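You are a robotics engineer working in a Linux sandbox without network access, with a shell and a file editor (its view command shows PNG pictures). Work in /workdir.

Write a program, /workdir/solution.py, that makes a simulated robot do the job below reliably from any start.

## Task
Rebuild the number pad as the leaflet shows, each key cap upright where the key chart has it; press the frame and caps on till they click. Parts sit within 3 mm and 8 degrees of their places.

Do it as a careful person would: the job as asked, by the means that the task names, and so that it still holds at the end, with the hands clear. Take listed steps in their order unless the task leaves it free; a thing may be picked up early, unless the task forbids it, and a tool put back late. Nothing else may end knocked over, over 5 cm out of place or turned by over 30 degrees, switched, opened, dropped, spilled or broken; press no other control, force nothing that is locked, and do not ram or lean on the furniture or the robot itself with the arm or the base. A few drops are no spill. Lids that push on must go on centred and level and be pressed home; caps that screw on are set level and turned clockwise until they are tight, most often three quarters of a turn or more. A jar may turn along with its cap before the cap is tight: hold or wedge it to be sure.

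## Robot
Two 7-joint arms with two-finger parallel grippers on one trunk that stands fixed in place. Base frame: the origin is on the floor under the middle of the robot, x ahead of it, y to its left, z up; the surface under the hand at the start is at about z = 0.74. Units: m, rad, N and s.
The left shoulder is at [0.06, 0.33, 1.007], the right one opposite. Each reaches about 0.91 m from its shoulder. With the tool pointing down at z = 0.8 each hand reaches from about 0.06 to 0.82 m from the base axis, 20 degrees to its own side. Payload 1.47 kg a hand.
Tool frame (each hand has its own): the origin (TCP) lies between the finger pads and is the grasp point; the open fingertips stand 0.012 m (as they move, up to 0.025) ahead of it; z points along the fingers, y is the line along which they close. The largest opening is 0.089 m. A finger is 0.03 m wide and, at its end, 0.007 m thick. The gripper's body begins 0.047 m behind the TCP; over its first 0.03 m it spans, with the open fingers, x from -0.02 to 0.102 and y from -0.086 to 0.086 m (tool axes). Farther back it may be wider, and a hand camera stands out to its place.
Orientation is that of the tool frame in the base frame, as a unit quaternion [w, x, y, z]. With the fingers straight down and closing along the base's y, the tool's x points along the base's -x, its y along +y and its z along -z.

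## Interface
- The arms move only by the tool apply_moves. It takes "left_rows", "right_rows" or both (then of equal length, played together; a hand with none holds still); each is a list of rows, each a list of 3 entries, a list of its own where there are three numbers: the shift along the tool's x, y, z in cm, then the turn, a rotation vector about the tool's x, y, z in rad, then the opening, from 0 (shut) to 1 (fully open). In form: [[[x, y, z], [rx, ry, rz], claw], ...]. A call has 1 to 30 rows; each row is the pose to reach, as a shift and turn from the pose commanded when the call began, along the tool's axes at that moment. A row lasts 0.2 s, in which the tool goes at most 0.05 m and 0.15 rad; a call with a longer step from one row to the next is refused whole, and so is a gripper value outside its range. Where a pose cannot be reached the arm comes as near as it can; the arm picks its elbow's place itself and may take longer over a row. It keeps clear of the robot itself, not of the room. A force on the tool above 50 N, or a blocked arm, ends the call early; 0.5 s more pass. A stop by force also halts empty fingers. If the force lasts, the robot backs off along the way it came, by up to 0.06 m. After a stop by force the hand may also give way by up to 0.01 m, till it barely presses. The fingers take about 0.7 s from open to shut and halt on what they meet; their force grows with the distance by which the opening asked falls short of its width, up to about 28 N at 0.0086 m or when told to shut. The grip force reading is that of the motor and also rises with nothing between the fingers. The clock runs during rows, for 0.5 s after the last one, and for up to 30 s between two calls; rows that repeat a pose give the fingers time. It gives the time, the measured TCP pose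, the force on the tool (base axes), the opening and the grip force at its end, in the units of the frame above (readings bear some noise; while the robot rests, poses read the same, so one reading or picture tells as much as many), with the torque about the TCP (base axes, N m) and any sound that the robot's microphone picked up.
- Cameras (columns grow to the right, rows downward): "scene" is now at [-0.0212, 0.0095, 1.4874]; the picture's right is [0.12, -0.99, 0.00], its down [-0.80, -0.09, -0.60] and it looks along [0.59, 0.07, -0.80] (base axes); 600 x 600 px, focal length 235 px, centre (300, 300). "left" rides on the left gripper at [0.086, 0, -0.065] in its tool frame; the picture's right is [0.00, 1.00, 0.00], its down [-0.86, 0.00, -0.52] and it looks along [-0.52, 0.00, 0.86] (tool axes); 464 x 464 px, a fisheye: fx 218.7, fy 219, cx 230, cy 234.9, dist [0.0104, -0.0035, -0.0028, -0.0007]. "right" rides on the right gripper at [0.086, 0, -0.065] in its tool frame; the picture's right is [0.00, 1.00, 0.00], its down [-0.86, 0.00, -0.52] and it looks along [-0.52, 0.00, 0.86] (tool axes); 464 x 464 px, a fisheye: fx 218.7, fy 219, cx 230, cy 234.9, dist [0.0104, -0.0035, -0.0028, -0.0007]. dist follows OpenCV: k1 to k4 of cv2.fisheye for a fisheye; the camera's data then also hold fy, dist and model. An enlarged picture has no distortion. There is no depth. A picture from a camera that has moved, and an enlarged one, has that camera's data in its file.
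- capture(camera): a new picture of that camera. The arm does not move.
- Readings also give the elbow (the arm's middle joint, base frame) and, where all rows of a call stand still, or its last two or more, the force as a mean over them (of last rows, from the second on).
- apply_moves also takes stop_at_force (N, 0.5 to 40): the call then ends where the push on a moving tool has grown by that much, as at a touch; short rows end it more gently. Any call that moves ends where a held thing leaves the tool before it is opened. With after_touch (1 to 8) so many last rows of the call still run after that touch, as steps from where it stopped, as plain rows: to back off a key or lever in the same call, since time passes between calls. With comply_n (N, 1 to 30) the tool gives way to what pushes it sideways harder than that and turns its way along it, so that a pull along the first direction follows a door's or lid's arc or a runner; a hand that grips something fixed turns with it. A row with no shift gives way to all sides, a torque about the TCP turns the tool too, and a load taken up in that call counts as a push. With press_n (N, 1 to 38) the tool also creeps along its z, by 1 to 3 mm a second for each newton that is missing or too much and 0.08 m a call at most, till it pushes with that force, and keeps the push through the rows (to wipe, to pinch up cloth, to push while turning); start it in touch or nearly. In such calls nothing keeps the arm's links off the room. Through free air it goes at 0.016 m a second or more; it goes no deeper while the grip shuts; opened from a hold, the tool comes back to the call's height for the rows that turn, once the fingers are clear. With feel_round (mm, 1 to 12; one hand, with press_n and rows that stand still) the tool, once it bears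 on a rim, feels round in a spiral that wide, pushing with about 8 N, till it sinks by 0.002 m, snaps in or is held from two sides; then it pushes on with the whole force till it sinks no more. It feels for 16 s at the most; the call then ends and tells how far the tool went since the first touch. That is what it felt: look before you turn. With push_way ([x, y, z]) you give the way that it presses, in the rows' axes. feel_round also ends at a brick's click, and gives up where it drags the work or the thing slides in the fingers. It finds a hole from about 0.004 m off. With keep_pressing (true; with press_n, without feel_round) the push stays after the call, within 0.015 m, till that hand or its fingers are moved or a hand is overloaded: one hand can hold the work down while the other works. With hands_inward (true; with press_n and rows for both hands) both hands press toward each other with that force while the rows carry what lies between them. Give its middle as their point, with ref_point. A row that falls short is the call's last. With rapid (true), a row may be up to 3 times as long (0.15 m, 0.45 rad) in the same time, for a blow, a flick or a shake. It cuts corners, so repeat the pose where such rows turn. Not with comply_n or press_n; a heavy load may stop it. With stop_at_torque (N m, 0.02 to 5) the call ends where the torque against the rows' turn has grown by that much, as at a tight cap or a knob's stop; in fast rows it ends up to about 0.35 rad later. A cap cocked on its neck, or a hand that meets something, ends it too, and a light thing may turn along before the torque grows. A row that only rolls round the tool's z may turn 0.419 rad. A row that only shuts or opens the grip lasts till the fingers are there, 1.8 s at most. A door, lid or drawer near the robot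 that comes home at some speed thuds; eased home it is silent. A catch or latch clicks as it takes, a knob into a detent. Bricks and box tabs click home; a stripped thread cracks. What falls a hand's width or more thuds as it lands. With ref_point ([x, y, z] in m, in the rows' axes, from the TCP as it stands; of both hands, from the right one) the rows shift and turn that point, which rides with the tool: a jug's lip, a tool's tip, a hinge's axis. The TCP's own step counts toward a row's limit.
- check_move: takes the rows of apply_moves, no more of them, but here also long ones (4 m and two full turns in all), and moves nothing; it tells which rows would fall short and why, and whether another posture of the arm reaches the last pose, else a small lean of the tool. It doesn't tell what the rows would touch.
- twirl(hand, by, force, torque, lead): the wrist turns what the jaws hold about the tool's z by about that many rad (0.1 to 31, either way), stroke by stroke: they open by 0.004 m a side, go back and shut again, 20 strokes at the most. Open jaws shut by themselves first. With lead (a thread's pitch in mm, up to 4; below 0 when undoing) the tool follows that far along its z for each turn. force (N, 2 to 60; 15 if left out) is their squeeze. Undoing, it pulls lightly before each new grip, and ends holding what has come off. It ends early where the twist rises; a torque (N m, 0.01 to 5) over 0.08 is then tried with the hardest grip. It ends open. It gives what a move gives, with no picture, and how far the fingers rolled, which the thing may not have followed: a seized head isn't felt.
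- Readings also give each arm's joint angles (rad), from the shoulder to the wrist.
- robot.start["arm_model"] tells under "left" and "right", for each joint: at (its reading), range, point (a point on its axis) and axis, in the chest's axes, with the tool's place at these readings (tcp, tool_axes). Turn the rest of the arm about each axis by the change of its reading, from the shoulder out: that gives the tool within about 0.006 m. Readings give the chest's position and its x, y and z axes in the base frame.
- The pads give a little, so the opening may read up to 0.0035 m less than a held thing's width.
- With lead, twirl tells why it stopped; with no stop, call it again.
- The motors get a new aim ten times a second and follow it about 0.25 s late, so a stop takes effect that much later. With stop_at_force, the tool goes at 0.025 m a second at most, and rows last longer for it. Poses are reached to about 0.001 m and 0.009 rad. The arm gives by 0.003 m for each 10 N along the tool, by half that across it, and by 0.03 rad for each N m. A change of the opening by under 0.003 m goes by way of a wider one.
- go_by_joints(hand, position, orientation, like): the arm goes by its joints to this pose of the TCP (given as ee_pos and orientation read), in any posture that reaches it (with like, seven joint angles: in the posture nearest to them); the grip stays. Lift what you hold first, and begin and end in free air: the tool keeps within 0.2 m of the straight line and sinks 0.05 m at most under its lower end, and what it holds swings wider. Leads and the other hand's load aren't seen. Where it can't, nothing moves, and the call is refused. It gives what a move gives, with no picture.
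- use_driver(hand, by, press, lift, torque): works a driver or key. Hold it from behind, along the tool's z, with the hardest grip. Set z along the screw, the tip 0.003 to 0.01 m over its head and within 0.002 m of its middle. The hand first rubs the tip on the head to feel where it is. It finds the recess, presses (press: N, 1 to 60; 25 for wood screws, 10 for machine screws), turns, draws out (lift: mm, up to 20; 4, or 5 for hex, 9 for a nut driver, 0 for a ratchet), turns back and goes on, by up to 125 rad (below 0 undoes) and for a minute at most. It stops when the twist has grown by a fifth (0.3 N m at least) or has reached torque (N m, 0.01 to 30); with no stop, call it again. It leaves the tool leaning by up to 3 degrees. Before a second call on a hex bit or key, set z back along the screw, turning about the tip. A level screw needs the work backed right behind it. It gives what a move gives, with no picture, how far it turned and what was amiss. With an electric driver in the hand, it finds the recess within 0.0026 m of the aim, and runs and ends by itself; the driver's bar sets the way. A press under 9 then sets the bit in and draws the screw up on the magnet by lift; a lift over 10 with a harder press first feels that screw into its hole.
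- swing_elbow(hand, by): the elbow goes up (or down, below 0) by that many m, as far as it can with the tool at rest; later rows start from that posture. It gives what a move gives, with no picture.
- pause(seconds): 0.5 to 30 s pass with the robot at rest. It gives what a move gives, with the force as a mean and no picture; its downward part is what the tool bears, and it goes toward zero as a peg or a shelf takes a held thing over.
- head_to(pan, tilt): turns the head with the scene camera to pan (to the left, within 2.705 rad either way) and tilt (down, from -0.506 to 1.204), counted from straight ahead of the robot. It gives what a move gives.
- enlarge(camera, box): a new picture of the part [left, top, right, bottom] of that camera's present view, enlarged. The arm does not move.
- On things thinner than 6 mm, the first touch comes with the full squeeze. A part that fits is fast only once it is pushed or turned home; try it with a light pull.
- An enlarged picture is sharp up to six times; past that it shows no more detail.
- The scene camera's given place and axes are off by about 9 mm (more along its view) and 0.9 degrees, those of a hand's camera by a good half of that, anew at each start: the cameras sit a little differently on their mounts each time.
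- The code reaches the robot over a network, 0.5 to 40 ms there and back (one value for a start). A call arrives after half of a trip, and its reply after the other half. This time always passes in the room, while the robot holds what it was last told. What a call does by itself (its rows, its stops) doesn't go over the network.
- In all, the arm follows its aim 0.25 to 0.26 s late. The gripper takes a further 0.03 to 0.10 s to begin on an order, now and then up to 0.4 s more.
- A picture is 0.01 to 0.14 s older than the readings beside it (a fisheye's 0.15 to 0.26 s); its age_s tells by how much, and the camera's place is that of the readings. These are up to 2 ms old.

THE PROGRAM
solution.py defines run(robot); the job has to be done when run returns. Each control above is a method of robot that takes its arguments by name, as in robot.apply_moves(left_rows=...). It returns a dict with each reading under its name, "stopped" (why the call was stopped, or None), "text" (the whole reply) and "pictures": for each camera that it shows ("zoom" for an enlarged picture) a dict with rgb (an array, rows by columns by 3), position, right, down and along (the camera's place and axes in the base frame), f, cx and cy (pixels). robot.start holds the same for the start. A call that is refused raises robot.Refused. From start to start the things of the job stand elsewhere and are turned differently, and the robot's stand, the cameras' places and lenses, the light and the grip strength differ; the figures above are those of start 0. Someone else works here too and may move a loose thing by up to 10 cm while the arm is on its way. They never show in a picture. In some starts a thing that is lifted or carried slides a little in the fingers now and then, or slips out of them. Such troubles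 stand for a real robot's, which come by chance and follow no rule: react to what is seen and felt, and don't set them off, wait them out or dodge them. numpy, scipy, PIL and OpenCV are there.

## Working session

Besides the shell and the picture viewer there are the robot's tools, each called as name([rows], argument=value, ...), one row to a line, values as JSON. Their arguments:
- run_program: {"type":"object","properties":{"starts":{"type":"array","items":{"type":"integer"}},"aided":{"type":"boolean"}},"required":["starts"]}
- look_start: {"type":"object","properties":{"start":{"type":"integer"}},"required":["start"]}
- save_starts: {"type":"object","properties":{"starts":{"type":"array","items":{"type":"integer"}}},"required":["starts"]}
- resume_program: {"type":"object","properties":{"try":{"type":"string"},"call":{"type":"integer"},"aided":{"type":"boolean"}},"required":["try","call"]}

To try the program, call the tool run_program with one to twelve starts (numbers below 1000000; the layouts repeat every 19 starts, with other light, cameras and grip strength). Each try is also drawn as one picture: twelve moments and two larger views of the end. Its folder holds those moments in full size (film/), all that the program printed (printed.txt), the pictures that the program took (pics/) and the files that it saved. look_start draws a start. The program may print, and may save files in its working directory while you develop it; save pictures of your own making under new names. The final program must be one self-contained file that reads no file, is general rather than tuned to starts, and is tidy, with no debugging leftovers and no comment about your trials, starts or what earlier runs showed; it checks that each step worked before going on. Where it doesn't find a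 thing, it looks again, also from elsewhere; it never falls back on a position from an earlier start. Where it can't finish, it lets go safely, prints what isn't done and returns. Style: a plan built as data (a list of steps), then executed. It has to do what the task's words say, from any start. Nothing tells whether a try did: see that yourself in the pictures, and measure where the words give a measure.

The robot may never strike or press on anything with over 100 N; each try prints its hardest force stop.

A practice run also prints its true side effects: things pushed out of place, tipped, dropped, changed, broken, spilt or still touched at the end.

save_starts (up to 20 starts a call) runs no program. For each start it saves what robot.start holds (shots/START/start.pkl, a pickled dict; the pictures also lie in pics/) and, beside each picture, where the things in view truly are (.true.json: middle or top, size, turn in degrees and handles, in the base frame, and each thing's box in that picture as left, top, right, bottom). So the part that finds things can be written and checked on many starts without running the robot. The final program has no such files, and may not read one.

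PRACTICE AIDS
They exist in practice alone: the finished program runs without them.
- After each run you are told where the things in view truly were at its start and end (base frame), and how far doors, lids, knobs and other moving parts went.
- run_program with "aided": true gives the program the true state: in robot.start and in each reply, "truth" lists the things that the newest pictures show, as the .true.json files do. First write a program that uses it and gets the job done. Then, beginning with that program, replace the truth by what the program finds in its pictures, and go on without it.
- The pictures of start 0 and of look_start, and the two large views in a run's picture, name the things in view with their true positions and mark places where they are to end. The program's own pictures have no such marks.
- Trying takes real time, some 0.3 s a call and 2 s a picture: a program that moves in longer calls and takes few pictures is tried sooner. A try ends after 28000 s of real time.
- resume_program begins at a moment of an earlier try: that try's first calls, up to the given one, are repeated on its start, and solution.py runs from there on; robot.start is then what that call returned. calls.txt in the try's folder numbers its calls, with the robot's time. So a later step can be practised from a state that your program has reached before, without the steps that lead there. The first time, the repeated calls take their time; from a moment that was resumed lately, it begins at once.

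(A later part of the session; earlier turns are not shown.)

View /tmp/m.png

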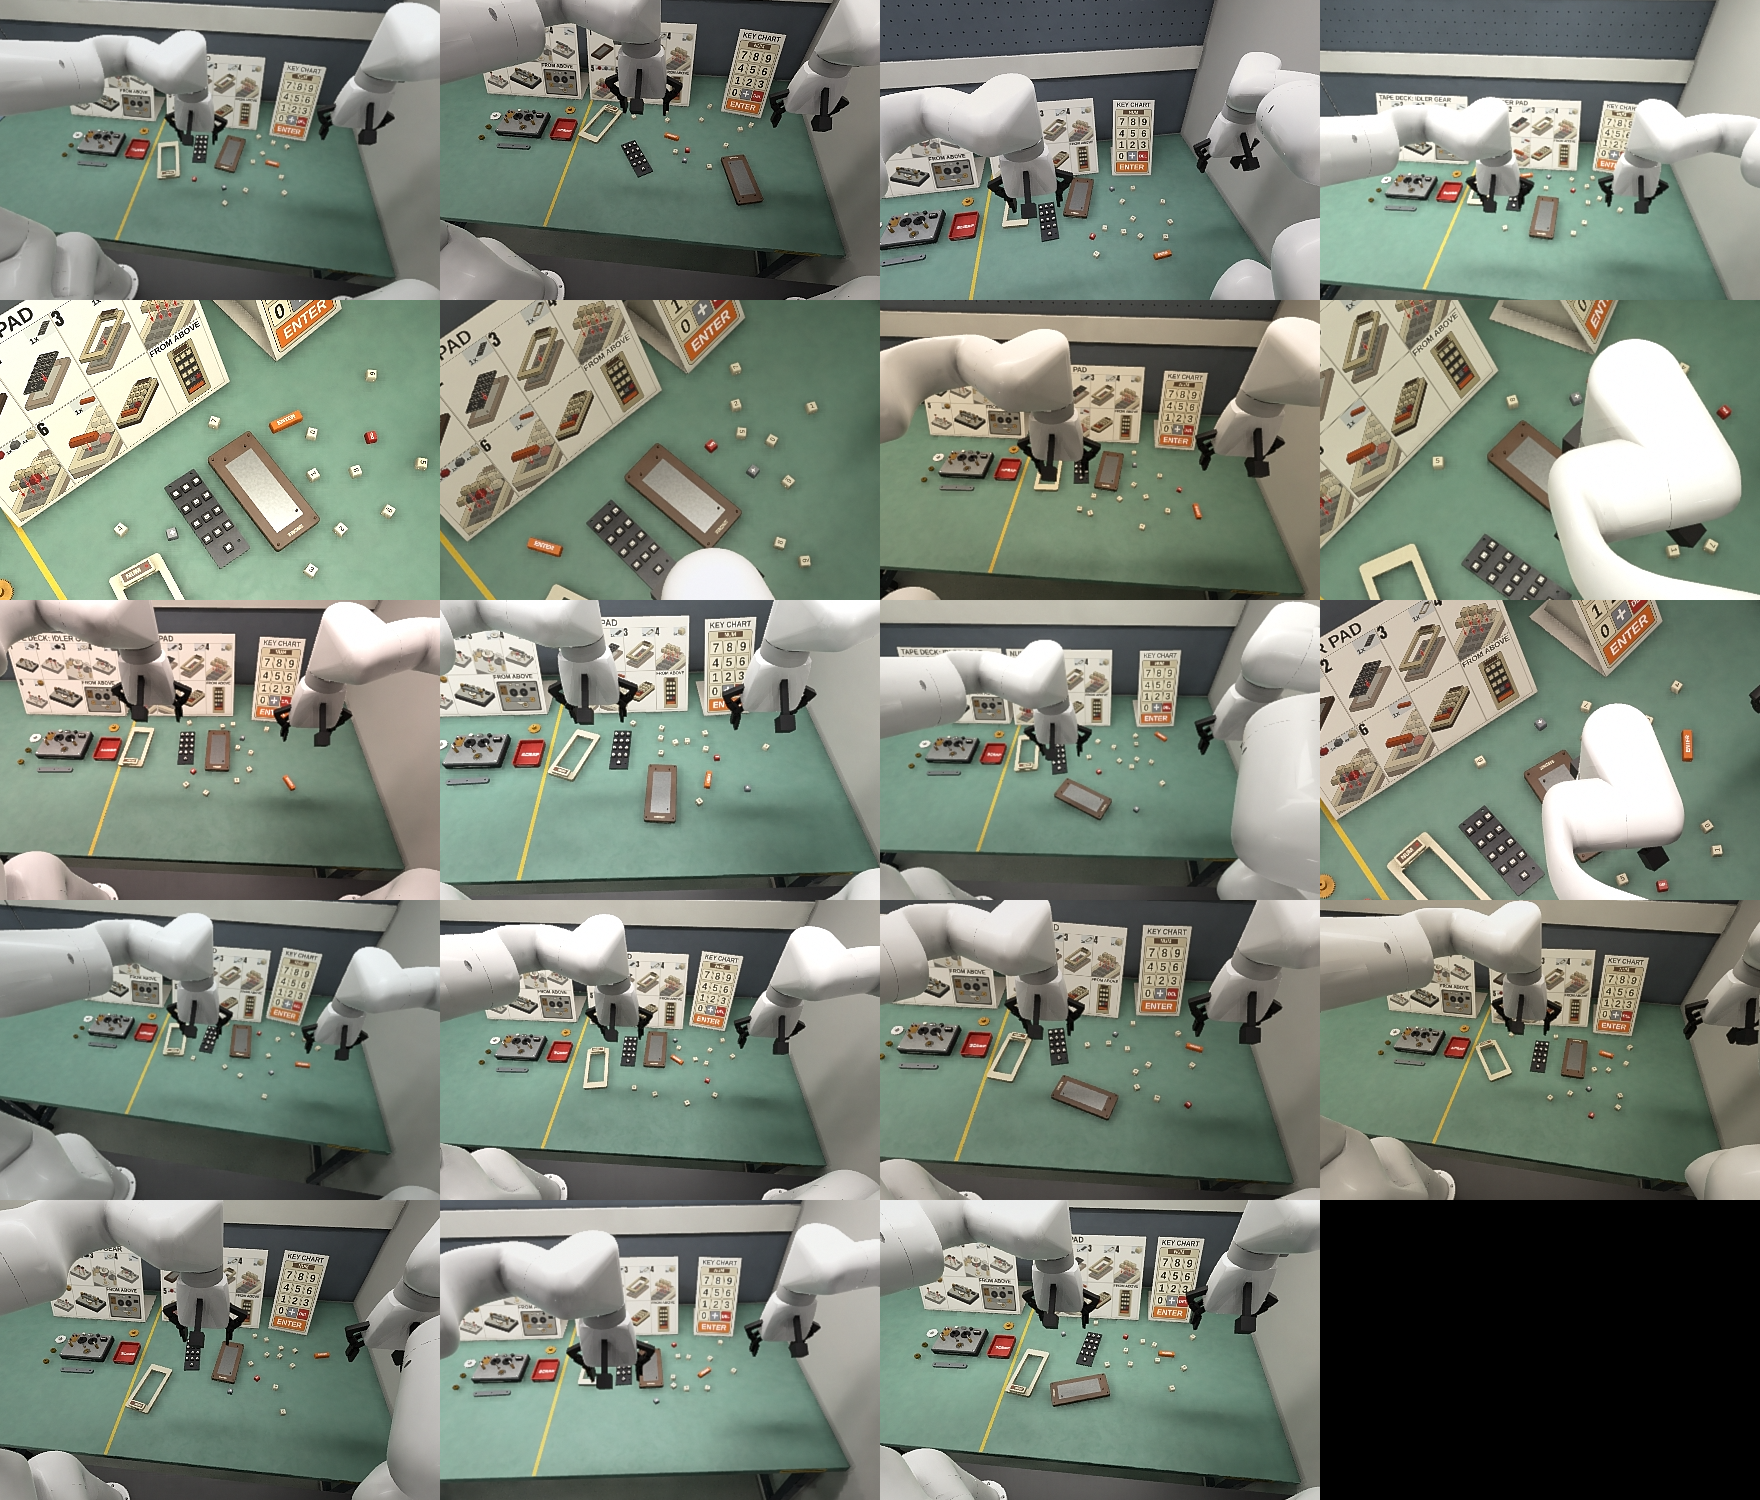

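```bash
cd /workdir; for s in 4 5 7 11 1 2 3; do cat shots/$s/pics/000_scene.json; echo; cat shots/$s/pics/000_left.json; echo;cat shots/$s/pics/000_right.json; echo; echo; done
mkdir -p dev; cat > dev/base.py <<'E'
import numpy as np, cv2, json, pickle
from scipy.spatial.transform import Rotation as Rot
def q2R(q): return Rot.from_quat([q[1],q[2],q[3],q[0]]).as_matrix()
def R2q(R):
    x,y,z,w=Rot.from_matrix(R).as_quat(); return [float(w),float(x),float(y),float(z)]
DOWN=np.diag([-1.,1,-1])
def Rz(a): return Rot.from_rotvec([0,0,a]).as_matrix()
def Ry(a): return Rot.from_rotvec([0,a,0]).as_matrix()
def Rx(a): return Rot.from_rotvec([a,0,0]).as_matrix()
class Arm:
    def __init__(s,robot,h):
        s.r=robot; s.h=h; s.last=robot.start
        s.p=np.array(robot.start[h+'_ee_pos']); s.R=q2R(robot.start[h+'_orientation']); s.g=1.0
    def go(s,p=None,R=None,g=None,step=0.045,rstep=0.14,hold=0,**kw):
        p=s.p if p is None else np.array(p,float); R=s.R if R is None else R; g=s.g if g is None else g
        while True:
            d=s.R.T@(p-s.p); w=Rot.from_matrix(s.R.T@R).as_rotvec()
            n=max(1,int(np.ceil(max(np.linalg.norm(d)/step,np.linalg.norm(w)/rstep))))
            m=min(n,30-hold)
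            rows=[[list(map(float,d*100*i/n)),list(map(float,w*i/n)),float(g)] for i in range(1,m+1)]
            rows+=[rows[-1]]*hold
            o=s.r.apply_moves(**{s.h+'_rows':rows},**kw)
            s.last=o
            s.p=s.p+s.R@d*m/n; s.R=s.R@Rot.from_rotvec(w*m/n).as_matrix(); s.g=g
            if o['stopped'] or 'press_n' in kw or 'comply_n' in kw:
                s.p=np.array(o[s.h+'_ee_pos']); s.R=q2R(o[s.h+'_orientation']); return o
            if m==n: return o
def save(name,pic):
    cv2.imwrite(name+'.png',pic['rgb'][...,::-1])
E
cat dev/base.py > solution.py; cat >> solution.py <<'E'
def run(robot):
    L=Arm(robot,'left'); Rr=Arm(robot,'right')
    o=Rr.go([0.4,-0.4,1.05]); print(o['text']); print(o.keys(), o['pictures'].keys())
    o=L.go([0.35,0.45,1.05]); print(o['text'])
    o=robot.capture(camera='scene'); print(o['text'])
    o=robot.enlarge(camera='scene',box=[250,170,350,270]); print(o['text']); print({k:(v if k!='rgb' else v.shape) for k,v in o['pictures']['zoom'].items()})
    o=robot.enlarge(camera='scene',box=[320,180,420,280])
    o=L.go([0.6,0.15,0.95],Ry(-0.5)@DOWN); print(o['text'])
    o=robot.enlarge(camera='left',box=[100,100,360,360]); print(o['text']); print({k:(v if k!='rgb' else v.shape) for k,v in o['pictures']['zoom'].items()})
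E
```

```text
{"position": [0.399, 0.2195, 1.6997], "right": [-0.5838, -0.8119, 0.0], "down": [-0.7628, 0.5485, -0.3426], "along": [0.2782, -0.2, -0.9395], "f": 619.8, "cx": 300.0, "cy": 300.0, "age_s": 0.1}
{"position": [0.2694, 0.162, 1.1546], "right": [-0.0018, 1.0, 0.0008], "down": [0.8567, 0.0012, 0.5158], "along": [0.5158, 0.0016, -0.8567], "f": 218.7, "cx": 230.0, "cy": 234.9, "fy": 219.0, "dist": [0.0104, -0.0035, -0.0028, -0.0007], "model": "fisheye", "age_s": 0.206}
{"position": [0.4187, -0.2955, 1.0564], "right": [-0.0021, 1.0, 0.0004], "down": [0.8564, 0.0015, 0.5163], "along": [0.5163, 0.0015, -0.8564], "f": 218.7, "cx": 230.0, "cy": 234.9, "fy": 219.0, "dist": [0.0104, -0.0035, -0.0028, -0.0007], "model": "fisheye", "age_s": 0.232}

{"position": [0.3798, 0.2834, 1.717], "right": [-0.6582, -0.7528, 0.0], "down": [-0.709, 0.6199, -0.3362], "along": [0.2531, -0.2213, -0.9418], "f": 612.4, "cx": 300.0, "cy": 300.0, "age_s": 0.105}
{"position": [0.3249, 0.2131, 1.086], "right": [-0.0007, 1.0, 0.0011], "down": [0.8553, -0.0001, 0.5182], "along": [0.5182, 0.0013, -0.8553], "f": 218.7, "cx": 230.0, "cy": 234.9, "fy": 219.0, "dist": [0.0104, -0.0035, -0.0028, -0.0007], "model": "fisheye", "age_s": 0.229}
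{"position": [0.3904, -0.2629, 1.073], "right": [-0.001, 1.0, 0.0015], "down": [0.8553, 0.0, 0.518], "along": [0.518, 0.0019, -0.8553], "f": 218.7, "cx": 230.0, "cy": 234.9, "fy": 219.0, "dist": [0.0104, -0.0035, -0.0028, -0.0007], "model": "fisheye", "age_s": 0.176}

{"position": [0.3427, 0.2957, 1.7235], "right": [-0.751, -0.6603, 0.0], "down": [-0.6082, 0.6917, -0.3893], "along": [0.2571, -0.2924, -0.9211], "f": 693.9, "cx": 300.0, "cy": 300.0, "age_s": 0.054}
{"position": [0.3741, 0.0407, 1.0639], "right": [0.0001, 1.0, 0.0001], "down": [0.8566, -0.0001, 0.5159], "along": [0.5159, 0.0, -0.8566], "f": 218.7, "cx": 230.0, "cy": 234.9, "fy": 219.0, "dist": [0.0104, -0.0035, -0.0028, -0.0007], "model": "fisheye", "age_s": 0.222}
{"position": [0.3164, -0.294, 1.1113], "right": [0.0001, 1.0, -0.0], "down": [0.8566, -0.0001, 0.5159], "along": [0.5159, -0.0001, -0.8566], "f": 218.7, "cx": 230.0, "cy": 234.9, "fy": 219.0, "dist": [0.0104, -0.0035, -0.0028, -0.0007], "model": "fisheye", "age_s": 0.228}

{"position": [0.2128, 0.3566, 2.0568], "right": [-0.5916, -0.8062, 0.0], "down": [-0.7452, 0.5469, -0.3817], "along": [0.3077, -0.2258, -0.9243], "f": 824.2, "cx": 300.0, "cy": 300.0, "age_s": 0.049}
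{"position": [0.3667, 0.0917, 1.0884], "right": [0.0001, 1.0, -0.0003], "down": [0.8555, 0.0001, 0.5177], "along": [0.5177, -0.0003, -0.8555], "f": 218.7, "cx": 230.0, "cy": 234.9, "fy": 219.0, "dist": [0.0104, -0.0035, -0.0028, -0.0007], "model": "fisheye", "age_s": 0.204}
{"position": [0.3721, -0.2477, 1.0749], "right": [0.0001, 1.0, -0.0007], "down": [0.8557, 0.0002, 0.5175], "along": [0.5175, -0.0006, -0.8557], "f": 218.7, "cx": 230.0, "cy": 234.9, "fy": 219.0, "dist": [0.0104, -0.0035, -0.0028, -0.0007], "model": "fisheye", "age_s": 0.246}

{"position": [-0.0221, 0.0081, 1.4861], "right": [0.1017, -0.9948, 0.0], "down": [-0.8077, -0.0826, -0.5838], "along": [0.5808, 0.0594, -0.8119], "f": 258.7, "cx": 300.0, "cy": 300.0, "age_s": 0.027}
{"position": [0.3666, 0.0945, 1.1182], "right": [-0.0016, 1.0, 0.0001], "down": [0.8566, 0.0014, 0.5159], "along": [0.5159, 0.0009, -0.8566], "f": 218.7, "cx": 230.0, "cy": 234.9, "fy": 219.0, "dist": [0.0104, -0.0035, -0.0028, -0.0007], "model": "fisheye", "age_s": 0.217}
{"position": [0.3812, -0.2739, 1.091], "right": [-0.0012, 1.0, 0.0001], "down": [0.8568, 0.001, 0.5156], "along": [0.5156, 0.0008, -0.8568], "f": 218.7, "cx": 230.0, "cy": 234.9, "fy": 219.0, "dist": [0.0104, -0.0035, -0.0028, -0.0007], "model": "fisheye", "age_s": 0.246}

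{"position": [-0.0107, -0.0154, 1.5038], "right": [-0.1664, -0.9861, 0.0], "down": [-0.6677, 0.1127, -0.7359], "along": [0.7256, -0.1225, -0.6771], "f": 266.5, "cx": 300.0, "cy": 300.0, "age_s": 0.028}
{"position": [0.3002, 0.0606, 1.1182], "right": [0.0007, 1.0, -0.0], "down": [0.856, -0.0005, 0.517], "along": [0.517, -0.0004, -0.856], "f": 218.7, "cx": 230.0, "cy": 234.9, "fy": 219.0, "dist": [0.0104, -0.0035, -0.0028, -0.0007], "model": "fisheye", "age_s": 0.174}
{"position": [0.3651, -0.4129, 1.1034], "right": [0.0004, 1.0, 0.0001], "down": [0.8559, -0.0004, 0.5171], "along": [0.5171, -0.0002, -0.8559], "f": 218.7, "cx": 230.0, "cy": 234.9, "fy": 219.0, "dist": [0.0104, -0.0035, -0.0028, -0.0007], "model": "fisheye", "age_s": 0.201}

{"position": [-0.0089, 0.008, 1.5053], "right": [0.0858, -0.9963, 0.0], "down": [-0.662, -0.057, -0.7474], "along": [0.7446, 0.0641, -0.6644], "f": 263.5, "cx": 300.0, "cy": 300.0, "age_s": 0.025}
{"position": [0.3502, 0.1543, 1.0641], "right": [0.0001, 1.0, 0.0008], "down": [0.8557, -0.0005, 0.5176], "along": [0.5176, 0.0006, -0.8557], "f": 218.7, "cx": 230.0, "cy": 234.9, "fy": 219.0, "dist": [0.0104, -0.0035, -0.0028, -0.0007], "model": "fisheye", "age_s": 0.217}
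{"position": [0.3841, -0.1771, 1.0545], "right": [0.0001, 1.0, 0.0008], "down": [0.8556, -0.0006, 0.5177], "along": [0.5177, 0.0006, -0.8556], "f": 218.7, "cx": 230.0, "cy": 234.9, "fy": 219.0, "dist": [0.0104, -0.0035, -0.0028, -0.0007], "model": "fisheye", "age_s": 0.236}
```

run_program(starts=[0], aided=true)

```text
start 0: the program ran to its end; ended at 7 s after 7 calls; force stops 0; side effects: none; picture: runs/002_start0/film.png
truly, at the start (base frame, m): keypad case middle [0.614, 0.051, 0.753], turned -101.0 degrees; switch board middle [0.631, 0.184, 0.746], turned -85.0 degrees; top frame middle [0.549, 0.303, 0.752], turned 105.0 degrees; key cap middle [0.631, -0.082, 0.746], turned -151.0 degrees; key cap middle [0.376, 0.048, 0.746], turned -123.0 degrees; key cap middle [0.729, -0.062, 0.746], turned 35.0 degrees; key cap middle [0.441, -0.023, 0.746], turned 64.0 degrees; key cap middle [0.581, -0.043, 0.746], turned -78.0 degrees; key cap middle [0.746, 0.159, 0.746], turned 175.0 degrees; key cap middle [0.448, -0.167, 0.746], turned 141.0 degrees; key cap middle [0.701, -0.127, 0.746], turned -107.0 degrees; key cap middle [0.519, -0.158, 0.746], turned 81.0 degrees; key cap middle [0.684, -0.185, 0.746], turned 37.0 degrees; key cap middle [0.444, 0.059, 0.746], turned -155.0 degrees; key cap middle [0.467, 0.178, 0.746], turned -4.0 degrees; key cap middle [0.584, -0.123, 0.746], turned 78.0 degrees
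truly, at the end (base frame, m): keypad case middle [0.614, 0.051, 0.753], turned -101.0 degrees; switch board middle [0.631, 0.184, 0.746], turned -85.0 degrees; top frame middle [0.549, 0.303, 0.752], turned 105.0 degrees; key cap middle [0.631, -0.082, 0.746], turned -151.0 degrees; key cap middle [0.376, 0.048, 0.746], turned -123.0 degrees; key cap middle [0.729, -0.062, 0.746], turned 35.0 degrees; key cap middle [0.441, -0.023, 0.746], turned 64.0 degrees; key cap middle [0.581, -0.043, 0.746], turned -78.0 degrees; key cap middle [0.746, 0.159, 0.746], turned 175.0 degrees; key cap middle [0.448, -0.167, 0.746], turned 141.0 degrees; key cap middle [0.701, -0.127, 0.746], turned -107.0 degrees; key cap middle [0.519, -0.158, 0.746], turned 81.0 degrees; key cap middle [0.684, -0.185, 0.746], turned 37.0 degrees; key cap middle [0.444, 0.059, 0.746], turned -155.0 degrees; key cap middle [0.467, 0.178, 0.746], turned -4.0 degrees; key cap middle [0.584, -0.123, 0.746], turned 78.0 degrees
ht hand)', 'truth', 'pictures']) dict_keys([])
time: 4.0
left_ee_pos: [0.3495, 0.4501, 1.0485]
left_orientation: [0.001, 0.001, 1.0, -0.002]
left_wrist_force: [0.5, -0.1, 0.0]
left_torque: [0.0, 0.03, 0.0]
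left_finger_gap: 0.0884
left_gripper_force: 0.1
left_joint angles: [0.803, -0.942, -0.766, 2.278, -0.593, 1.63, -2.897]
left_elbow: [-0.065, 0.5098, 1.2082]
right_ee_pos: [0.4214, -0.2912, 1.0632]
right_orientation: [-0.004, -0.002, 1.0, -0.001]
right_wrist_force: [-0.6, 0.1, 0.2]
right_torque: [0.04, 0.02, 0.01]
right_finger_gap: 0.0887
right_gripper_force: 0.0
right_joint angles: [0.356, -0.394, -0.202, 2.142, -0.079, 1.395, -2.96]
right_elbow: [0.0033, -0.3629, 1.2986]
left joints allow a turn about the tool's z of: [0.873, -6.283]
chest position: [0.0001, -0.0002, 1.007]
chest axes: [[1.0, 0.0001, 0.0], [-0.0001, 1.0, 0.0001], [0.0, -0.0001, 1.0]]
head pan, tilt: [0.117, 0.932]
hardest press of base, trunk or arm so far: 38 N
stops so far: 1
taken
6.00 times; it has an f, cx and cy of its own
{'position': array([-0.0213,  0.0096,  1.4874]), 'right': array([ 0.1175, -0.9931,  0.    ]), 'down': array([-0.7973, -0.0944, -0.5961]), 'along': array([ 0.592 ,  0.07  , -0.8029]), 'f': 1410.4, 'cx': 300.0, 'cy': 780.0, 'age_s': 0.035, 'rgb': (600, 600, 3)}
time: 6.5
left_ee_pos: [0.5993, 0.1469, 0.9511]
left_orientation: [0.246, 0.002, 0.969, 0.0]
left_wrist_force: [0.3, -0.6, 0.2]
left_torque: [0.03, -0.02, 0.03]
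left_finger_gap: 0.0884
left_gripper_force: 0.2
left_joint angles: [1.37, 0.164, -1.031, 2.175, -0.089, 0.417, -2.693]
left_elbow: [0.1177, 0.2676, 1.2926]
right_ee_pos: [0.4214, -0.2915, 1.0632]
right_orientation: [-0.004, -0.002, 1.0, -0.001]
right_wrist_force: [-0.3, -0.3, 0.0]
right_torque: [0.03, -0.05, 0.01]
right_finger_gap: 0.0887
right_gripper_force: 0.1
right_joint angles: [0.356, -0.394, -0.202, 2.142, -0.079, 1.395, -2.962]
right_elbow: [0.0033, -0.3629, 1.2986]
left joints allow a turn about the tool's z of: [0.349, -6.283]
chest position: [-0.0, -0.0002, 1.007]
chest axes: [[1.0, -0.0001, 0.0001], [0.0001, 1.0, 0.0001], [-0.0001, -0.0001, 1.0]]
head pan, tilt: [0.117, 0.932]
hardest press of base, trunk or arm so far: 38 N
stops so far: 1
1.34 times; it has an f, cx and cy of its own
{'position': array([0.4927, 0.1481, 0.9679]), 'right': array([3.1e-03, 1.0e+00, 6.0e-04]), 'down': array([ 0.5061, -0.0021,  0.8625]), 'along': array([ 0.8625, -0.0024, -0.5061]), 'f': 292.2, 'cx': 231.8, 'cy': 243.4, 'age_s': 0.222, 'rgb': (464, 464, 3)}
```

```bash
cd /workdir; ls runs/002_start0 runs/002_start0/*/; head -40 runs/002_start0/printed.txt; cat runs/002_start0/calls.txt
```

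```text
runs/002_start0:
calls.txt
film
film.png
pics
printed.txt
solution.py

runs/002_start0/film/:
00_0s.png
01_0s.png
02_0s.png
03_4s.png
04_4s.png
05_4s.png
06_4s.png
07_4s.png
08_4s.png
09_7s.png
10_7s.png
11_7s.png

runs/002_start0/pics/:
000_left.json
000_left.png
000_right.json
000_right.png
000_scene.json
000_scene.png
003_scene.json
003_scene.png
004_zoom.json
004_zoom.png
005_zoom.json
005_zoom.png
007_zoom.json
007_zoom.png
time: 1.9
left_ee_pos: [0.4411, 0.1375, 1.0069]
left_orientation: [0.0, 0.0, 1.0, 0.0]
left_wrist_force: [0.3, 0.1, -0.3]
left_torque: [-0.05, 0.03, -0.01]
left_finger_gap: 0.0884
left_gripper_force: 0.1
left_joint angles: [1.21, -0.218, -0.682, 2.103, -0.147, 1.213, -2.552]
left_elbow: [0.0834, 0.3638, 1.3044]
right_ee_pos: [0.4215, -0.2912, 1.0632]
right_orientation: [-0.004, -0.002, 1.0, -0.001]
right_wrist_force: [0.4, 0.5, 0.3]
right_torque: [-0.01, 0.02, -0.01]
right_finger_gap: 0.0887
right_gripper_force: 0.1
right_joint angles: [0.354, -0.393, -0.201, 2.142, -0.079, 1.396, -2.962]
right_elbow: [0.0024, -0.365, 1.2975]
right joints allow a turn about the tool's z of: [6.283, -0.175]
the right forearm leant on something, up to 38 N
chest position: [0.0001, -0.0001, 1.007]
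chest axes: [[1.0, 0.0, 0.0], [0.0, 1.0, 0.0], [0.0, 0.0, 1.0]]
head pan, tilt: [0.117, 0.932]
hardest press of base, trunk or arm so far: 38 N
stops so far: 1
stopped in row 3 (right hand): the arm was blocked; the commanded pose is now the measured one
dict_keys(['stopped', 'text', 'time', 'left_ee_pos', 'left_orientation', 'left_wrist_force', 'left_torque', 'left_finger_gap', 'left_gripper_force', 'left_joint angles', 'left_elbow', 'right_ee_pos', 'right_orientation', 'right_wrist_force', 'right_torque', 'right_finger_gap', 'right_gripper_force', 'right_joint angles', 'right_elbow', "right joints allow a turn about the tool's z of", 'the right forearm leant on something, up to 38 N', 'chest position', 'chest axes', 'head pan, tilt', 'hardest press of base, trunk or arm so far', 'stops so far', 'stopped in row 3 (right hand)', 'truth', 'pictures']) dict_keys([])
time: 4.0
left_ee_pos: [0.3495, 0.4501, 1.0485]
left_orientation: [0.001, 0.001, 1.0, -0.002]
left_wrist_force: [0.5, -0.1, 0.0]
left_torque: [0.0, 0.03, 0.0]
left_finger_gap: 0.0884
left_gripper_force: 0.1
left_joint angles: [0.803, -0.942, -0.766, 2.278, -0.593, 1.63, -2.897]
left_elbow: [-0.065, 0.5098, 1.2082]
right_ee_pos: [0.4214, -0.2912, 1.0632]
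right_orientation: [-0.004, -0.002, 1.0, -0.001]
right_wrist_force: [-0.6, 0.1, 0.2]
right_torque: [0.04, 0.02, 0.01]
right_finger_gap: 0.0887
1 1.9 s apply_moves
2 4.0 s apply_moves
3 4.0 s capture
4 4.0 s enlarge
5 4.0 s enlarge
6 6.5 s apply_moves
7 6.5 s enlarge
```

View /workdir/runs/002_start0/film.png

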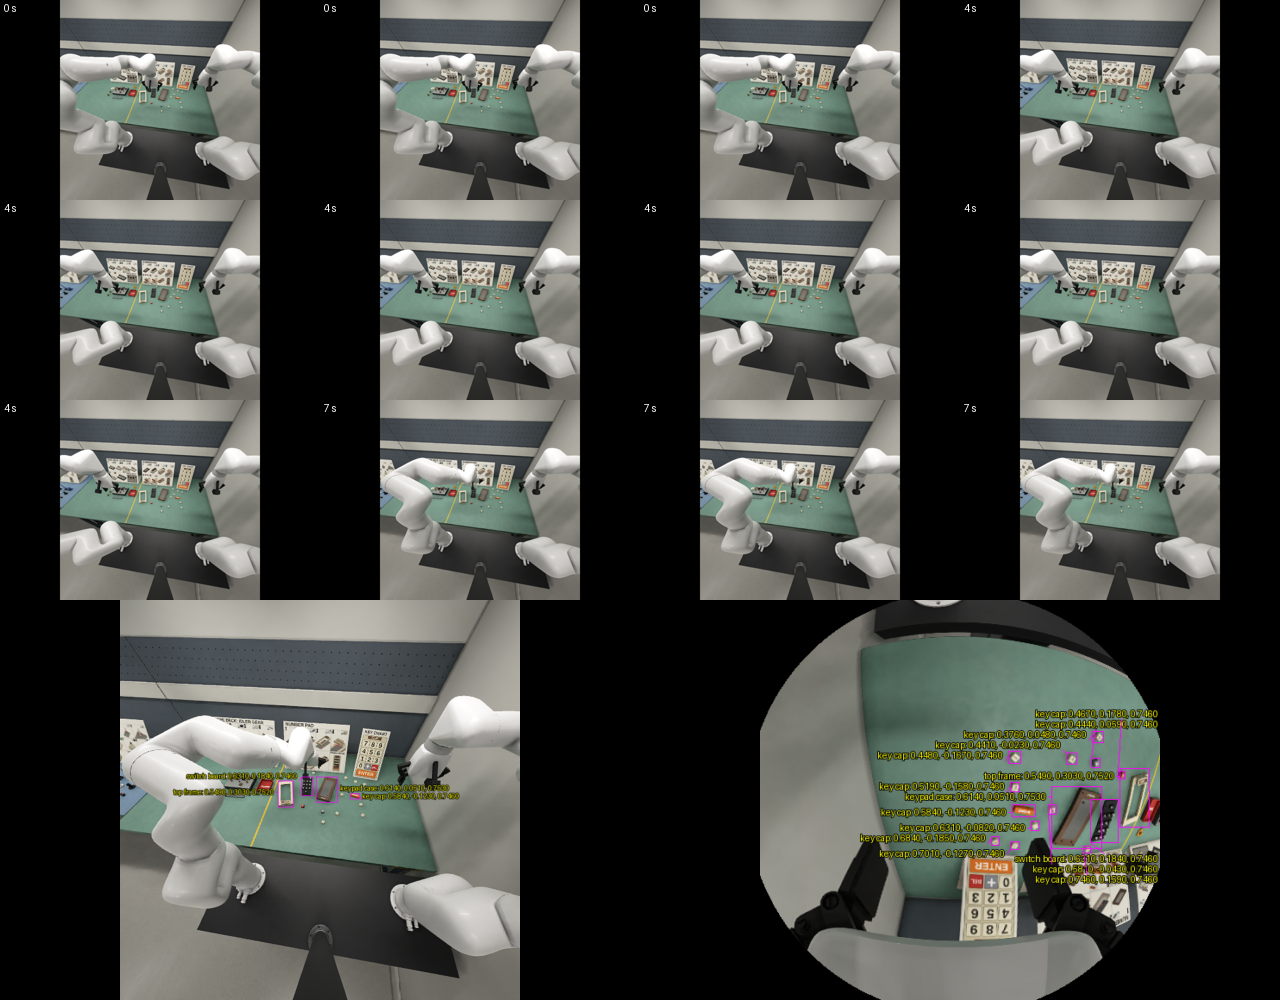

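View /workdir/runs/002_start0/pics/004_zoom.png

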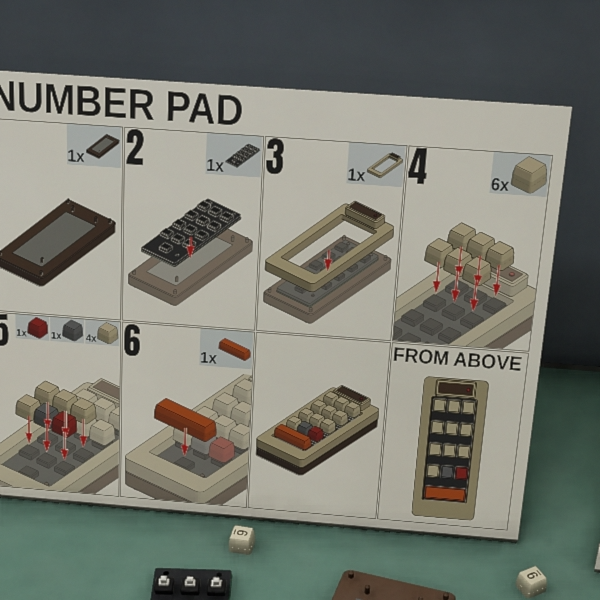

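View /workdir/runs/002_start0/pics/007_zoom.png

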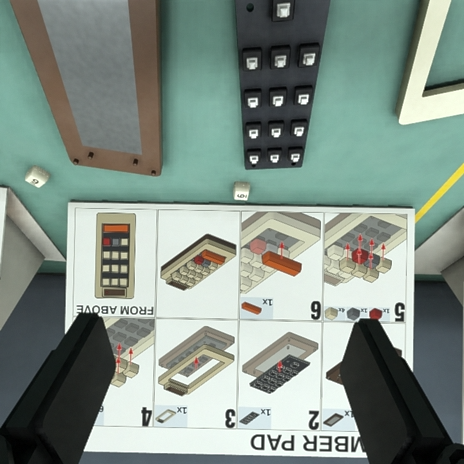

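View /workdir/runs/002_start0/pics/003_scene.png

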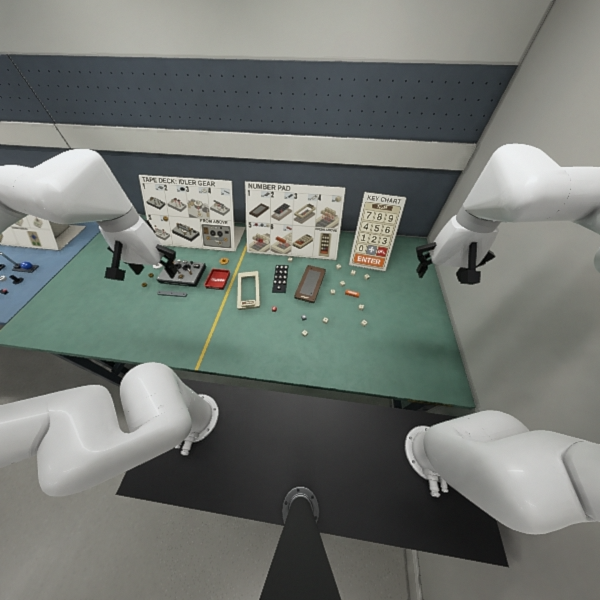

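```bash
cd /workdir; cat dev/base.py > solution.py; cat >> solution.py <<'E'
CAM=np.array([0.086,0,-0.065])
def look(robot,L,target,dist,tilt,yaw=0,box=None):
    R=Rz(yaw)@Ry(tilt)@DOWN
    along=R@np.array([-0.517,0,0.856])
    p=np.array(target)-along*dist-R@CAM
    o=L.go(p,R,hold=2)
    print(o['stopped'],o['left_ee_pos'],o['left_joint angles'])
    for b in box:
        o=robot.enlarge(camera='left',box=b)
    return o
def B(n,cx=230,cy=235): return [cx-n/2,cy-n/2,cx+n/2,cy+n/2]
def run(robot):
    L=Arm(robot,'left')
    print(robot.start['truth'][0])
    o=look(robot,L,[0.614,0.051,0.75],0.25,0.5,0,[B(200),B(100,230,190),B(100,230,280)])
    print(o['truth'])
    o=look(robot,L,[0.631,0.184,0.75],0.22,0.5,0,[B(200),B(90,230,190),B(90,230,280)])
    o=look(robot,L,[0.549,0.303,0.75],0.25,0.5,0,[B(200),B(100,230,190),B(100,230,280)])
    o=look(robot,L,[0.549,0.303,0.75],0.22,-0.3,0,[B(160)])
    o=look(robot,L,[0.631,0.184,0.75],0.22,-0.3,0,[B(120)])
    o=look(robot,L,[0.614,0.051,0.75],0.22,-0.3,0,[B(160)])
    o=look(robot,L,[0.376,0.048,0.75],0.18,0.5,0,[B(78)])
    o=look(robot,L,[0.82,0.14,0.85],0.3,-0.5,0,[B(100,180,200),B(100,280,200),B(100,180,270),B(100,280,270)])
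E
```

```text
(no output)
```

run_program(starts=[0], aided=true)

```text
start 0: the program ran to its end; ended at 17 s after 25 calls; force stops 0; side effects: none; picture: runs/003_start0/film.png
truly, at the start (base frame, m): keypad case middle [0.614, 0.051, 0.753], turned -101.0 degrees; switch board middle [0.631, 0.184, 0.746], turned -85.0 degrees; top frame middle [0.549, 0.303, 0.752], turned 105.0 degrees; key cap middle [0.631, -0.082, 0.746], turned -151.0 degrees; key cap middle [0.376, 0.048, 0.746], turned -123.0 degrees; key cap middle [0.729, -0.062, 0.746], turned 35.0 degrees; key cap middle [0.441, -0.023, 0.746], turned 64.0 degrees; key cap middle [0.581, -0.043, 0.746], turned -78.0 degrees; key cap middle [0.746, 0.159, 0.746], turned 175.0 degrees; key cap middle [0.448, -0.167, 0.746], turned 141.0 degrees; key cap middle [0.701, -0.127, 0.746], turned -107.0 degrees; key cap middle [0.519, -0.158, 0.746], turned 81.0 degrees; key cap middle [0.684, -0.185, 0.746], turned 37.0 degrees; key cap middle [0.444, 0.059, 0.746], turned -155.0 degrees; key cap middle [0.467, 0.178, 0.746], turned -4.0 degrees; key cap middle [0.584, -0.123, 0.746], turned 78.0 degrees
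truly, at the end (base frame, m): keypad case middle [0.614, 0.051, 0.753], turned -101.0 degrees; switch board middle [0.631, 0.184, 0.746], turned -85.0 degrees; top frame middle [0.549, 0.303, 0.752], turned 105.0 degrees; key cap middle [0.631, -0.082, 0.746], turned -151.0 degrees; key cap middle [0.376, 0.048, 0.746], turned -123.0 degrees; key cap middle [0.729, -0.062, 0.746], turned 35.0 degrees; key cap middle [0.441, -0.023, 0.746], turned 64.0 degrees; key cap middle [0.581, -0.043, 0.746], turned -78.0 degrees; key cap middle [0.746, 0.159, 0.746], turned 175.0 degrees; key cap middle [0.448, -0.167, 0.746], turned 141.0 degrees; key cap middle [0.701, -0.127, 0.746], turned -107.0 degrees; key cap middle [0.519, -0.158, 0.746], turned 81.0 degrees; key cap middle [0.684, -0.185, 0.746], turned 37.0 degrees; key cap middle [0.444, 0.059, 0.746], turned -155.0 degrees; key cap middle [0.467, 0.178, 0.746], turned -4.0 degrees; key cap middle [0.584, -0.123, 0.746], turned 78.0 degrees
: [0.549, 0.303, 0.752], 'size': [0.086, 0.188, 0.025], 'yaw': 105.0, 'tilt': 0, 'foot_top_z': [0.74, 0.765]}, {'name': 'key cap', 'centre': [0.631, -0.082, 0.746], 'size': [0.018, 0.018, 0.013], 'yaw': -151.0, 'tilt': 0, 'foot_top_z': [0.74, 0.753]}, {'name': 'key cap', 'centre': [0.376, 0.048, 0.746], 'size': [0.018, 0.018, 0.013], 'yaw': -123.0, 'tilt': 0, 'foot_top_z': [0.74, 0.753]}, {'name': 'key cap', 'centre': [0.729, -0.062, 0.746], 'size': [0.018, 0.018, 0.013], 'yaw': 35.0, 'tilt': 0, 'foot_top_z': [0.74, 0.753]}, {'name': 'key cap', 'centre': [0.441, -0.023, 0.746], 'size': [0.018, 0.018, 0.013], 'yaw': 64.0, 'tilt': 0, 'foot_top_z': [0.74, 0.753]}, {'name': 'key cap', 'centre': [0.581, -0.043, 0.746], 'size': [0.018, 0.018, 0.013], 'yaw': -78.0, 'tilt': 0, 'foot_top_z':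 [0.74, 0.753]}, {'name': 'key cap', 'centre': [0.746, 0.159, 0.746], 'size': [0.018, 0.018, 0.013], 'yaw': 175.0, 'tilt': 0, 'foot_top_z': [0.74, 0.753]}, {'name': 'key cap', 'centre': [0.448, -0.167, 0.746], 'size': [0.018, 0.018, 0.013], 'yaw': 141.0, 'tilt': 0, 'foot_top_z': [0.74, 0.753]}, {'name': 'key cap', 'centre': [0.701, -0.127, 0.746], 'size': [0.018, 0.018, 0.013], 'yaw': -107.0, 'tilt': 0, 'foot_top_z': [0.74, 0.753]}, {'name': 'key cap', 'centre': [0.519, -0.158, 0.746], 'size': [0.018, 0.018, 0.013], 'yaw': 81.0, 'tilt': 0, 'foot_top_z': [0.74, 0.753]}, {'name': 'key cap', 'centre': [0.684, -0.185, 0.746], 'size': [0.018, 0.018, 0.013], 'yaw': 37.0, 'tilt': 0, 'foot_top_z': [0.74, 0.753]}, {'name': 'key cap', 'centre': [0.444, 0.059, 0.746], 'size': [0.018, 0.018, 0.013], 'yaw': -155.0, 'tilt': 0, 'foot_top_z': [0.74, 0.753]}, {'name': 'key cap', 'centre': [0.467, 0.178, 0.746], 'size': [0.018, 0.018, 0.013], 'yaw': -4.0, 'tilt': 0, 'foot_top_z': [0.74, 0.753]}, {'name': 'key cap', 'centre': [0.584, -0.123, 0.746], 'size': [0.057, 0.018, 0.013], 'yaw': 78.0, 'tilt': 0, 'foot_top_z': [0.74, 0.753]}]
None [0.6299, 0.2006, 0.8942] [0.356, 0.892, -0.333, 0.932, 0.295, 1.752, -3.06]
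None [0.5424, 0.32, 0.9141] [-0.188, 0.431, 0.25, 1.607, -0.077, 1.517, -3.061]
None [0.4518, 0.3206, 0.8646] [-1.998, 0.689, 1.908, 2.709, -1.262, 0.62, -2.232]
None [0.5316, 0.2014, 0.8741] [-1.222, 0.386, 1.503, 2.388, -1.037, 0.541, -2.082]
None [0.5158, 0.0688, 0.8691] [-0.609, 0.428, 1.227, 2.215, -1.068, 0.688, -1.794]
None [0.3796, 0.0652, 0.8285] [-0.579, 0.771, 1.297, 2.087, -0.499, 1.204, -2.124]
None [0.6184, 0.1571, 1.0057] [-1.075, 0.394, 1.534, 2.058, -1.011, 0.698, -2.114]
```

```bash
cd /workdir; cat > mont.py <<'E'
import sys,cv2,numpy as np
out=sys.argv[1]; n=int(sys.argv[2]); fs=sys.argv[3:]
ims=[cv2.imread(f) for f in fs]
h=max(i.shape[0] for i in ims); w=max(i.shape[1] for i in ims)
ims=[cv2.copyMakeBorder(i,0,h-i.shape[0],0,w-i.shape[1],0) for i in ims]
for i,f in zip(ims,fs): cv2.putText(i,f.split('/')[-1][:-4],(3,14),0,0.45,(255,0,255),1)
while len(ims)%n: ims.append(ims[0]*0)
cv2.imwrite(out,np.vstack([np.hstack(ims[i:i+n]) for i in range(0,len(ims),n)]))
E
ls runs/003_start0/pics/*zoom.png | wc -l; python3 mont.py /tmp/m.png 3 $(ls runs/003_start0/pics/*zoom.png | head -9);  python3 mont.py /tmp/m2.png 3 $(ls runs/003_start0/pics/*zoom.png | tail -8); grep -n "None" runs/003_start0/printed.txt | cut -c1-200
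```

```text
17
2:None [0.6083, 0.0649, 0.9213] [0.476, 1.166, -0.51, 0.368, 0.59, 2.03, -2.813]
4:None [0.6299, 0.2006, 0.8942] [0.356, 0.892, -0.333, 0.932, 0.295, 1.752, -3.06]
5:None [0.5424, 0.32, 0.9141] [-0.188, 0.431, 0.25, 1.607, -0.077, 1.517, -3.061]
6:None [0.4518, 0.3206, 0.8646] [-1.998, 0.689, 1.908, 2.709, -1.262, 0.62, -2.232]
7:None [0.5316, 0.2014, 0.8741] [-1.222, 0.386, 1.503, 2.388, -1.037, 0.541, -2.082]
8:None [0.5158, 0.0688, 0.8691] [-0.609, 0.428, 1.227, 2.215, -1.068, 0.688, -1.794]
9:None [0.3796, 0.0652, 0.8285] [-0.579, 0.771, 1.297, 2.087, -0.499, 1.204, -2.124]
10:None [0.6184, 0.1571, 1.0057] [-1.075, 0.394, 1.534, 2.058, -1.011, 0.698, -2.114]
```

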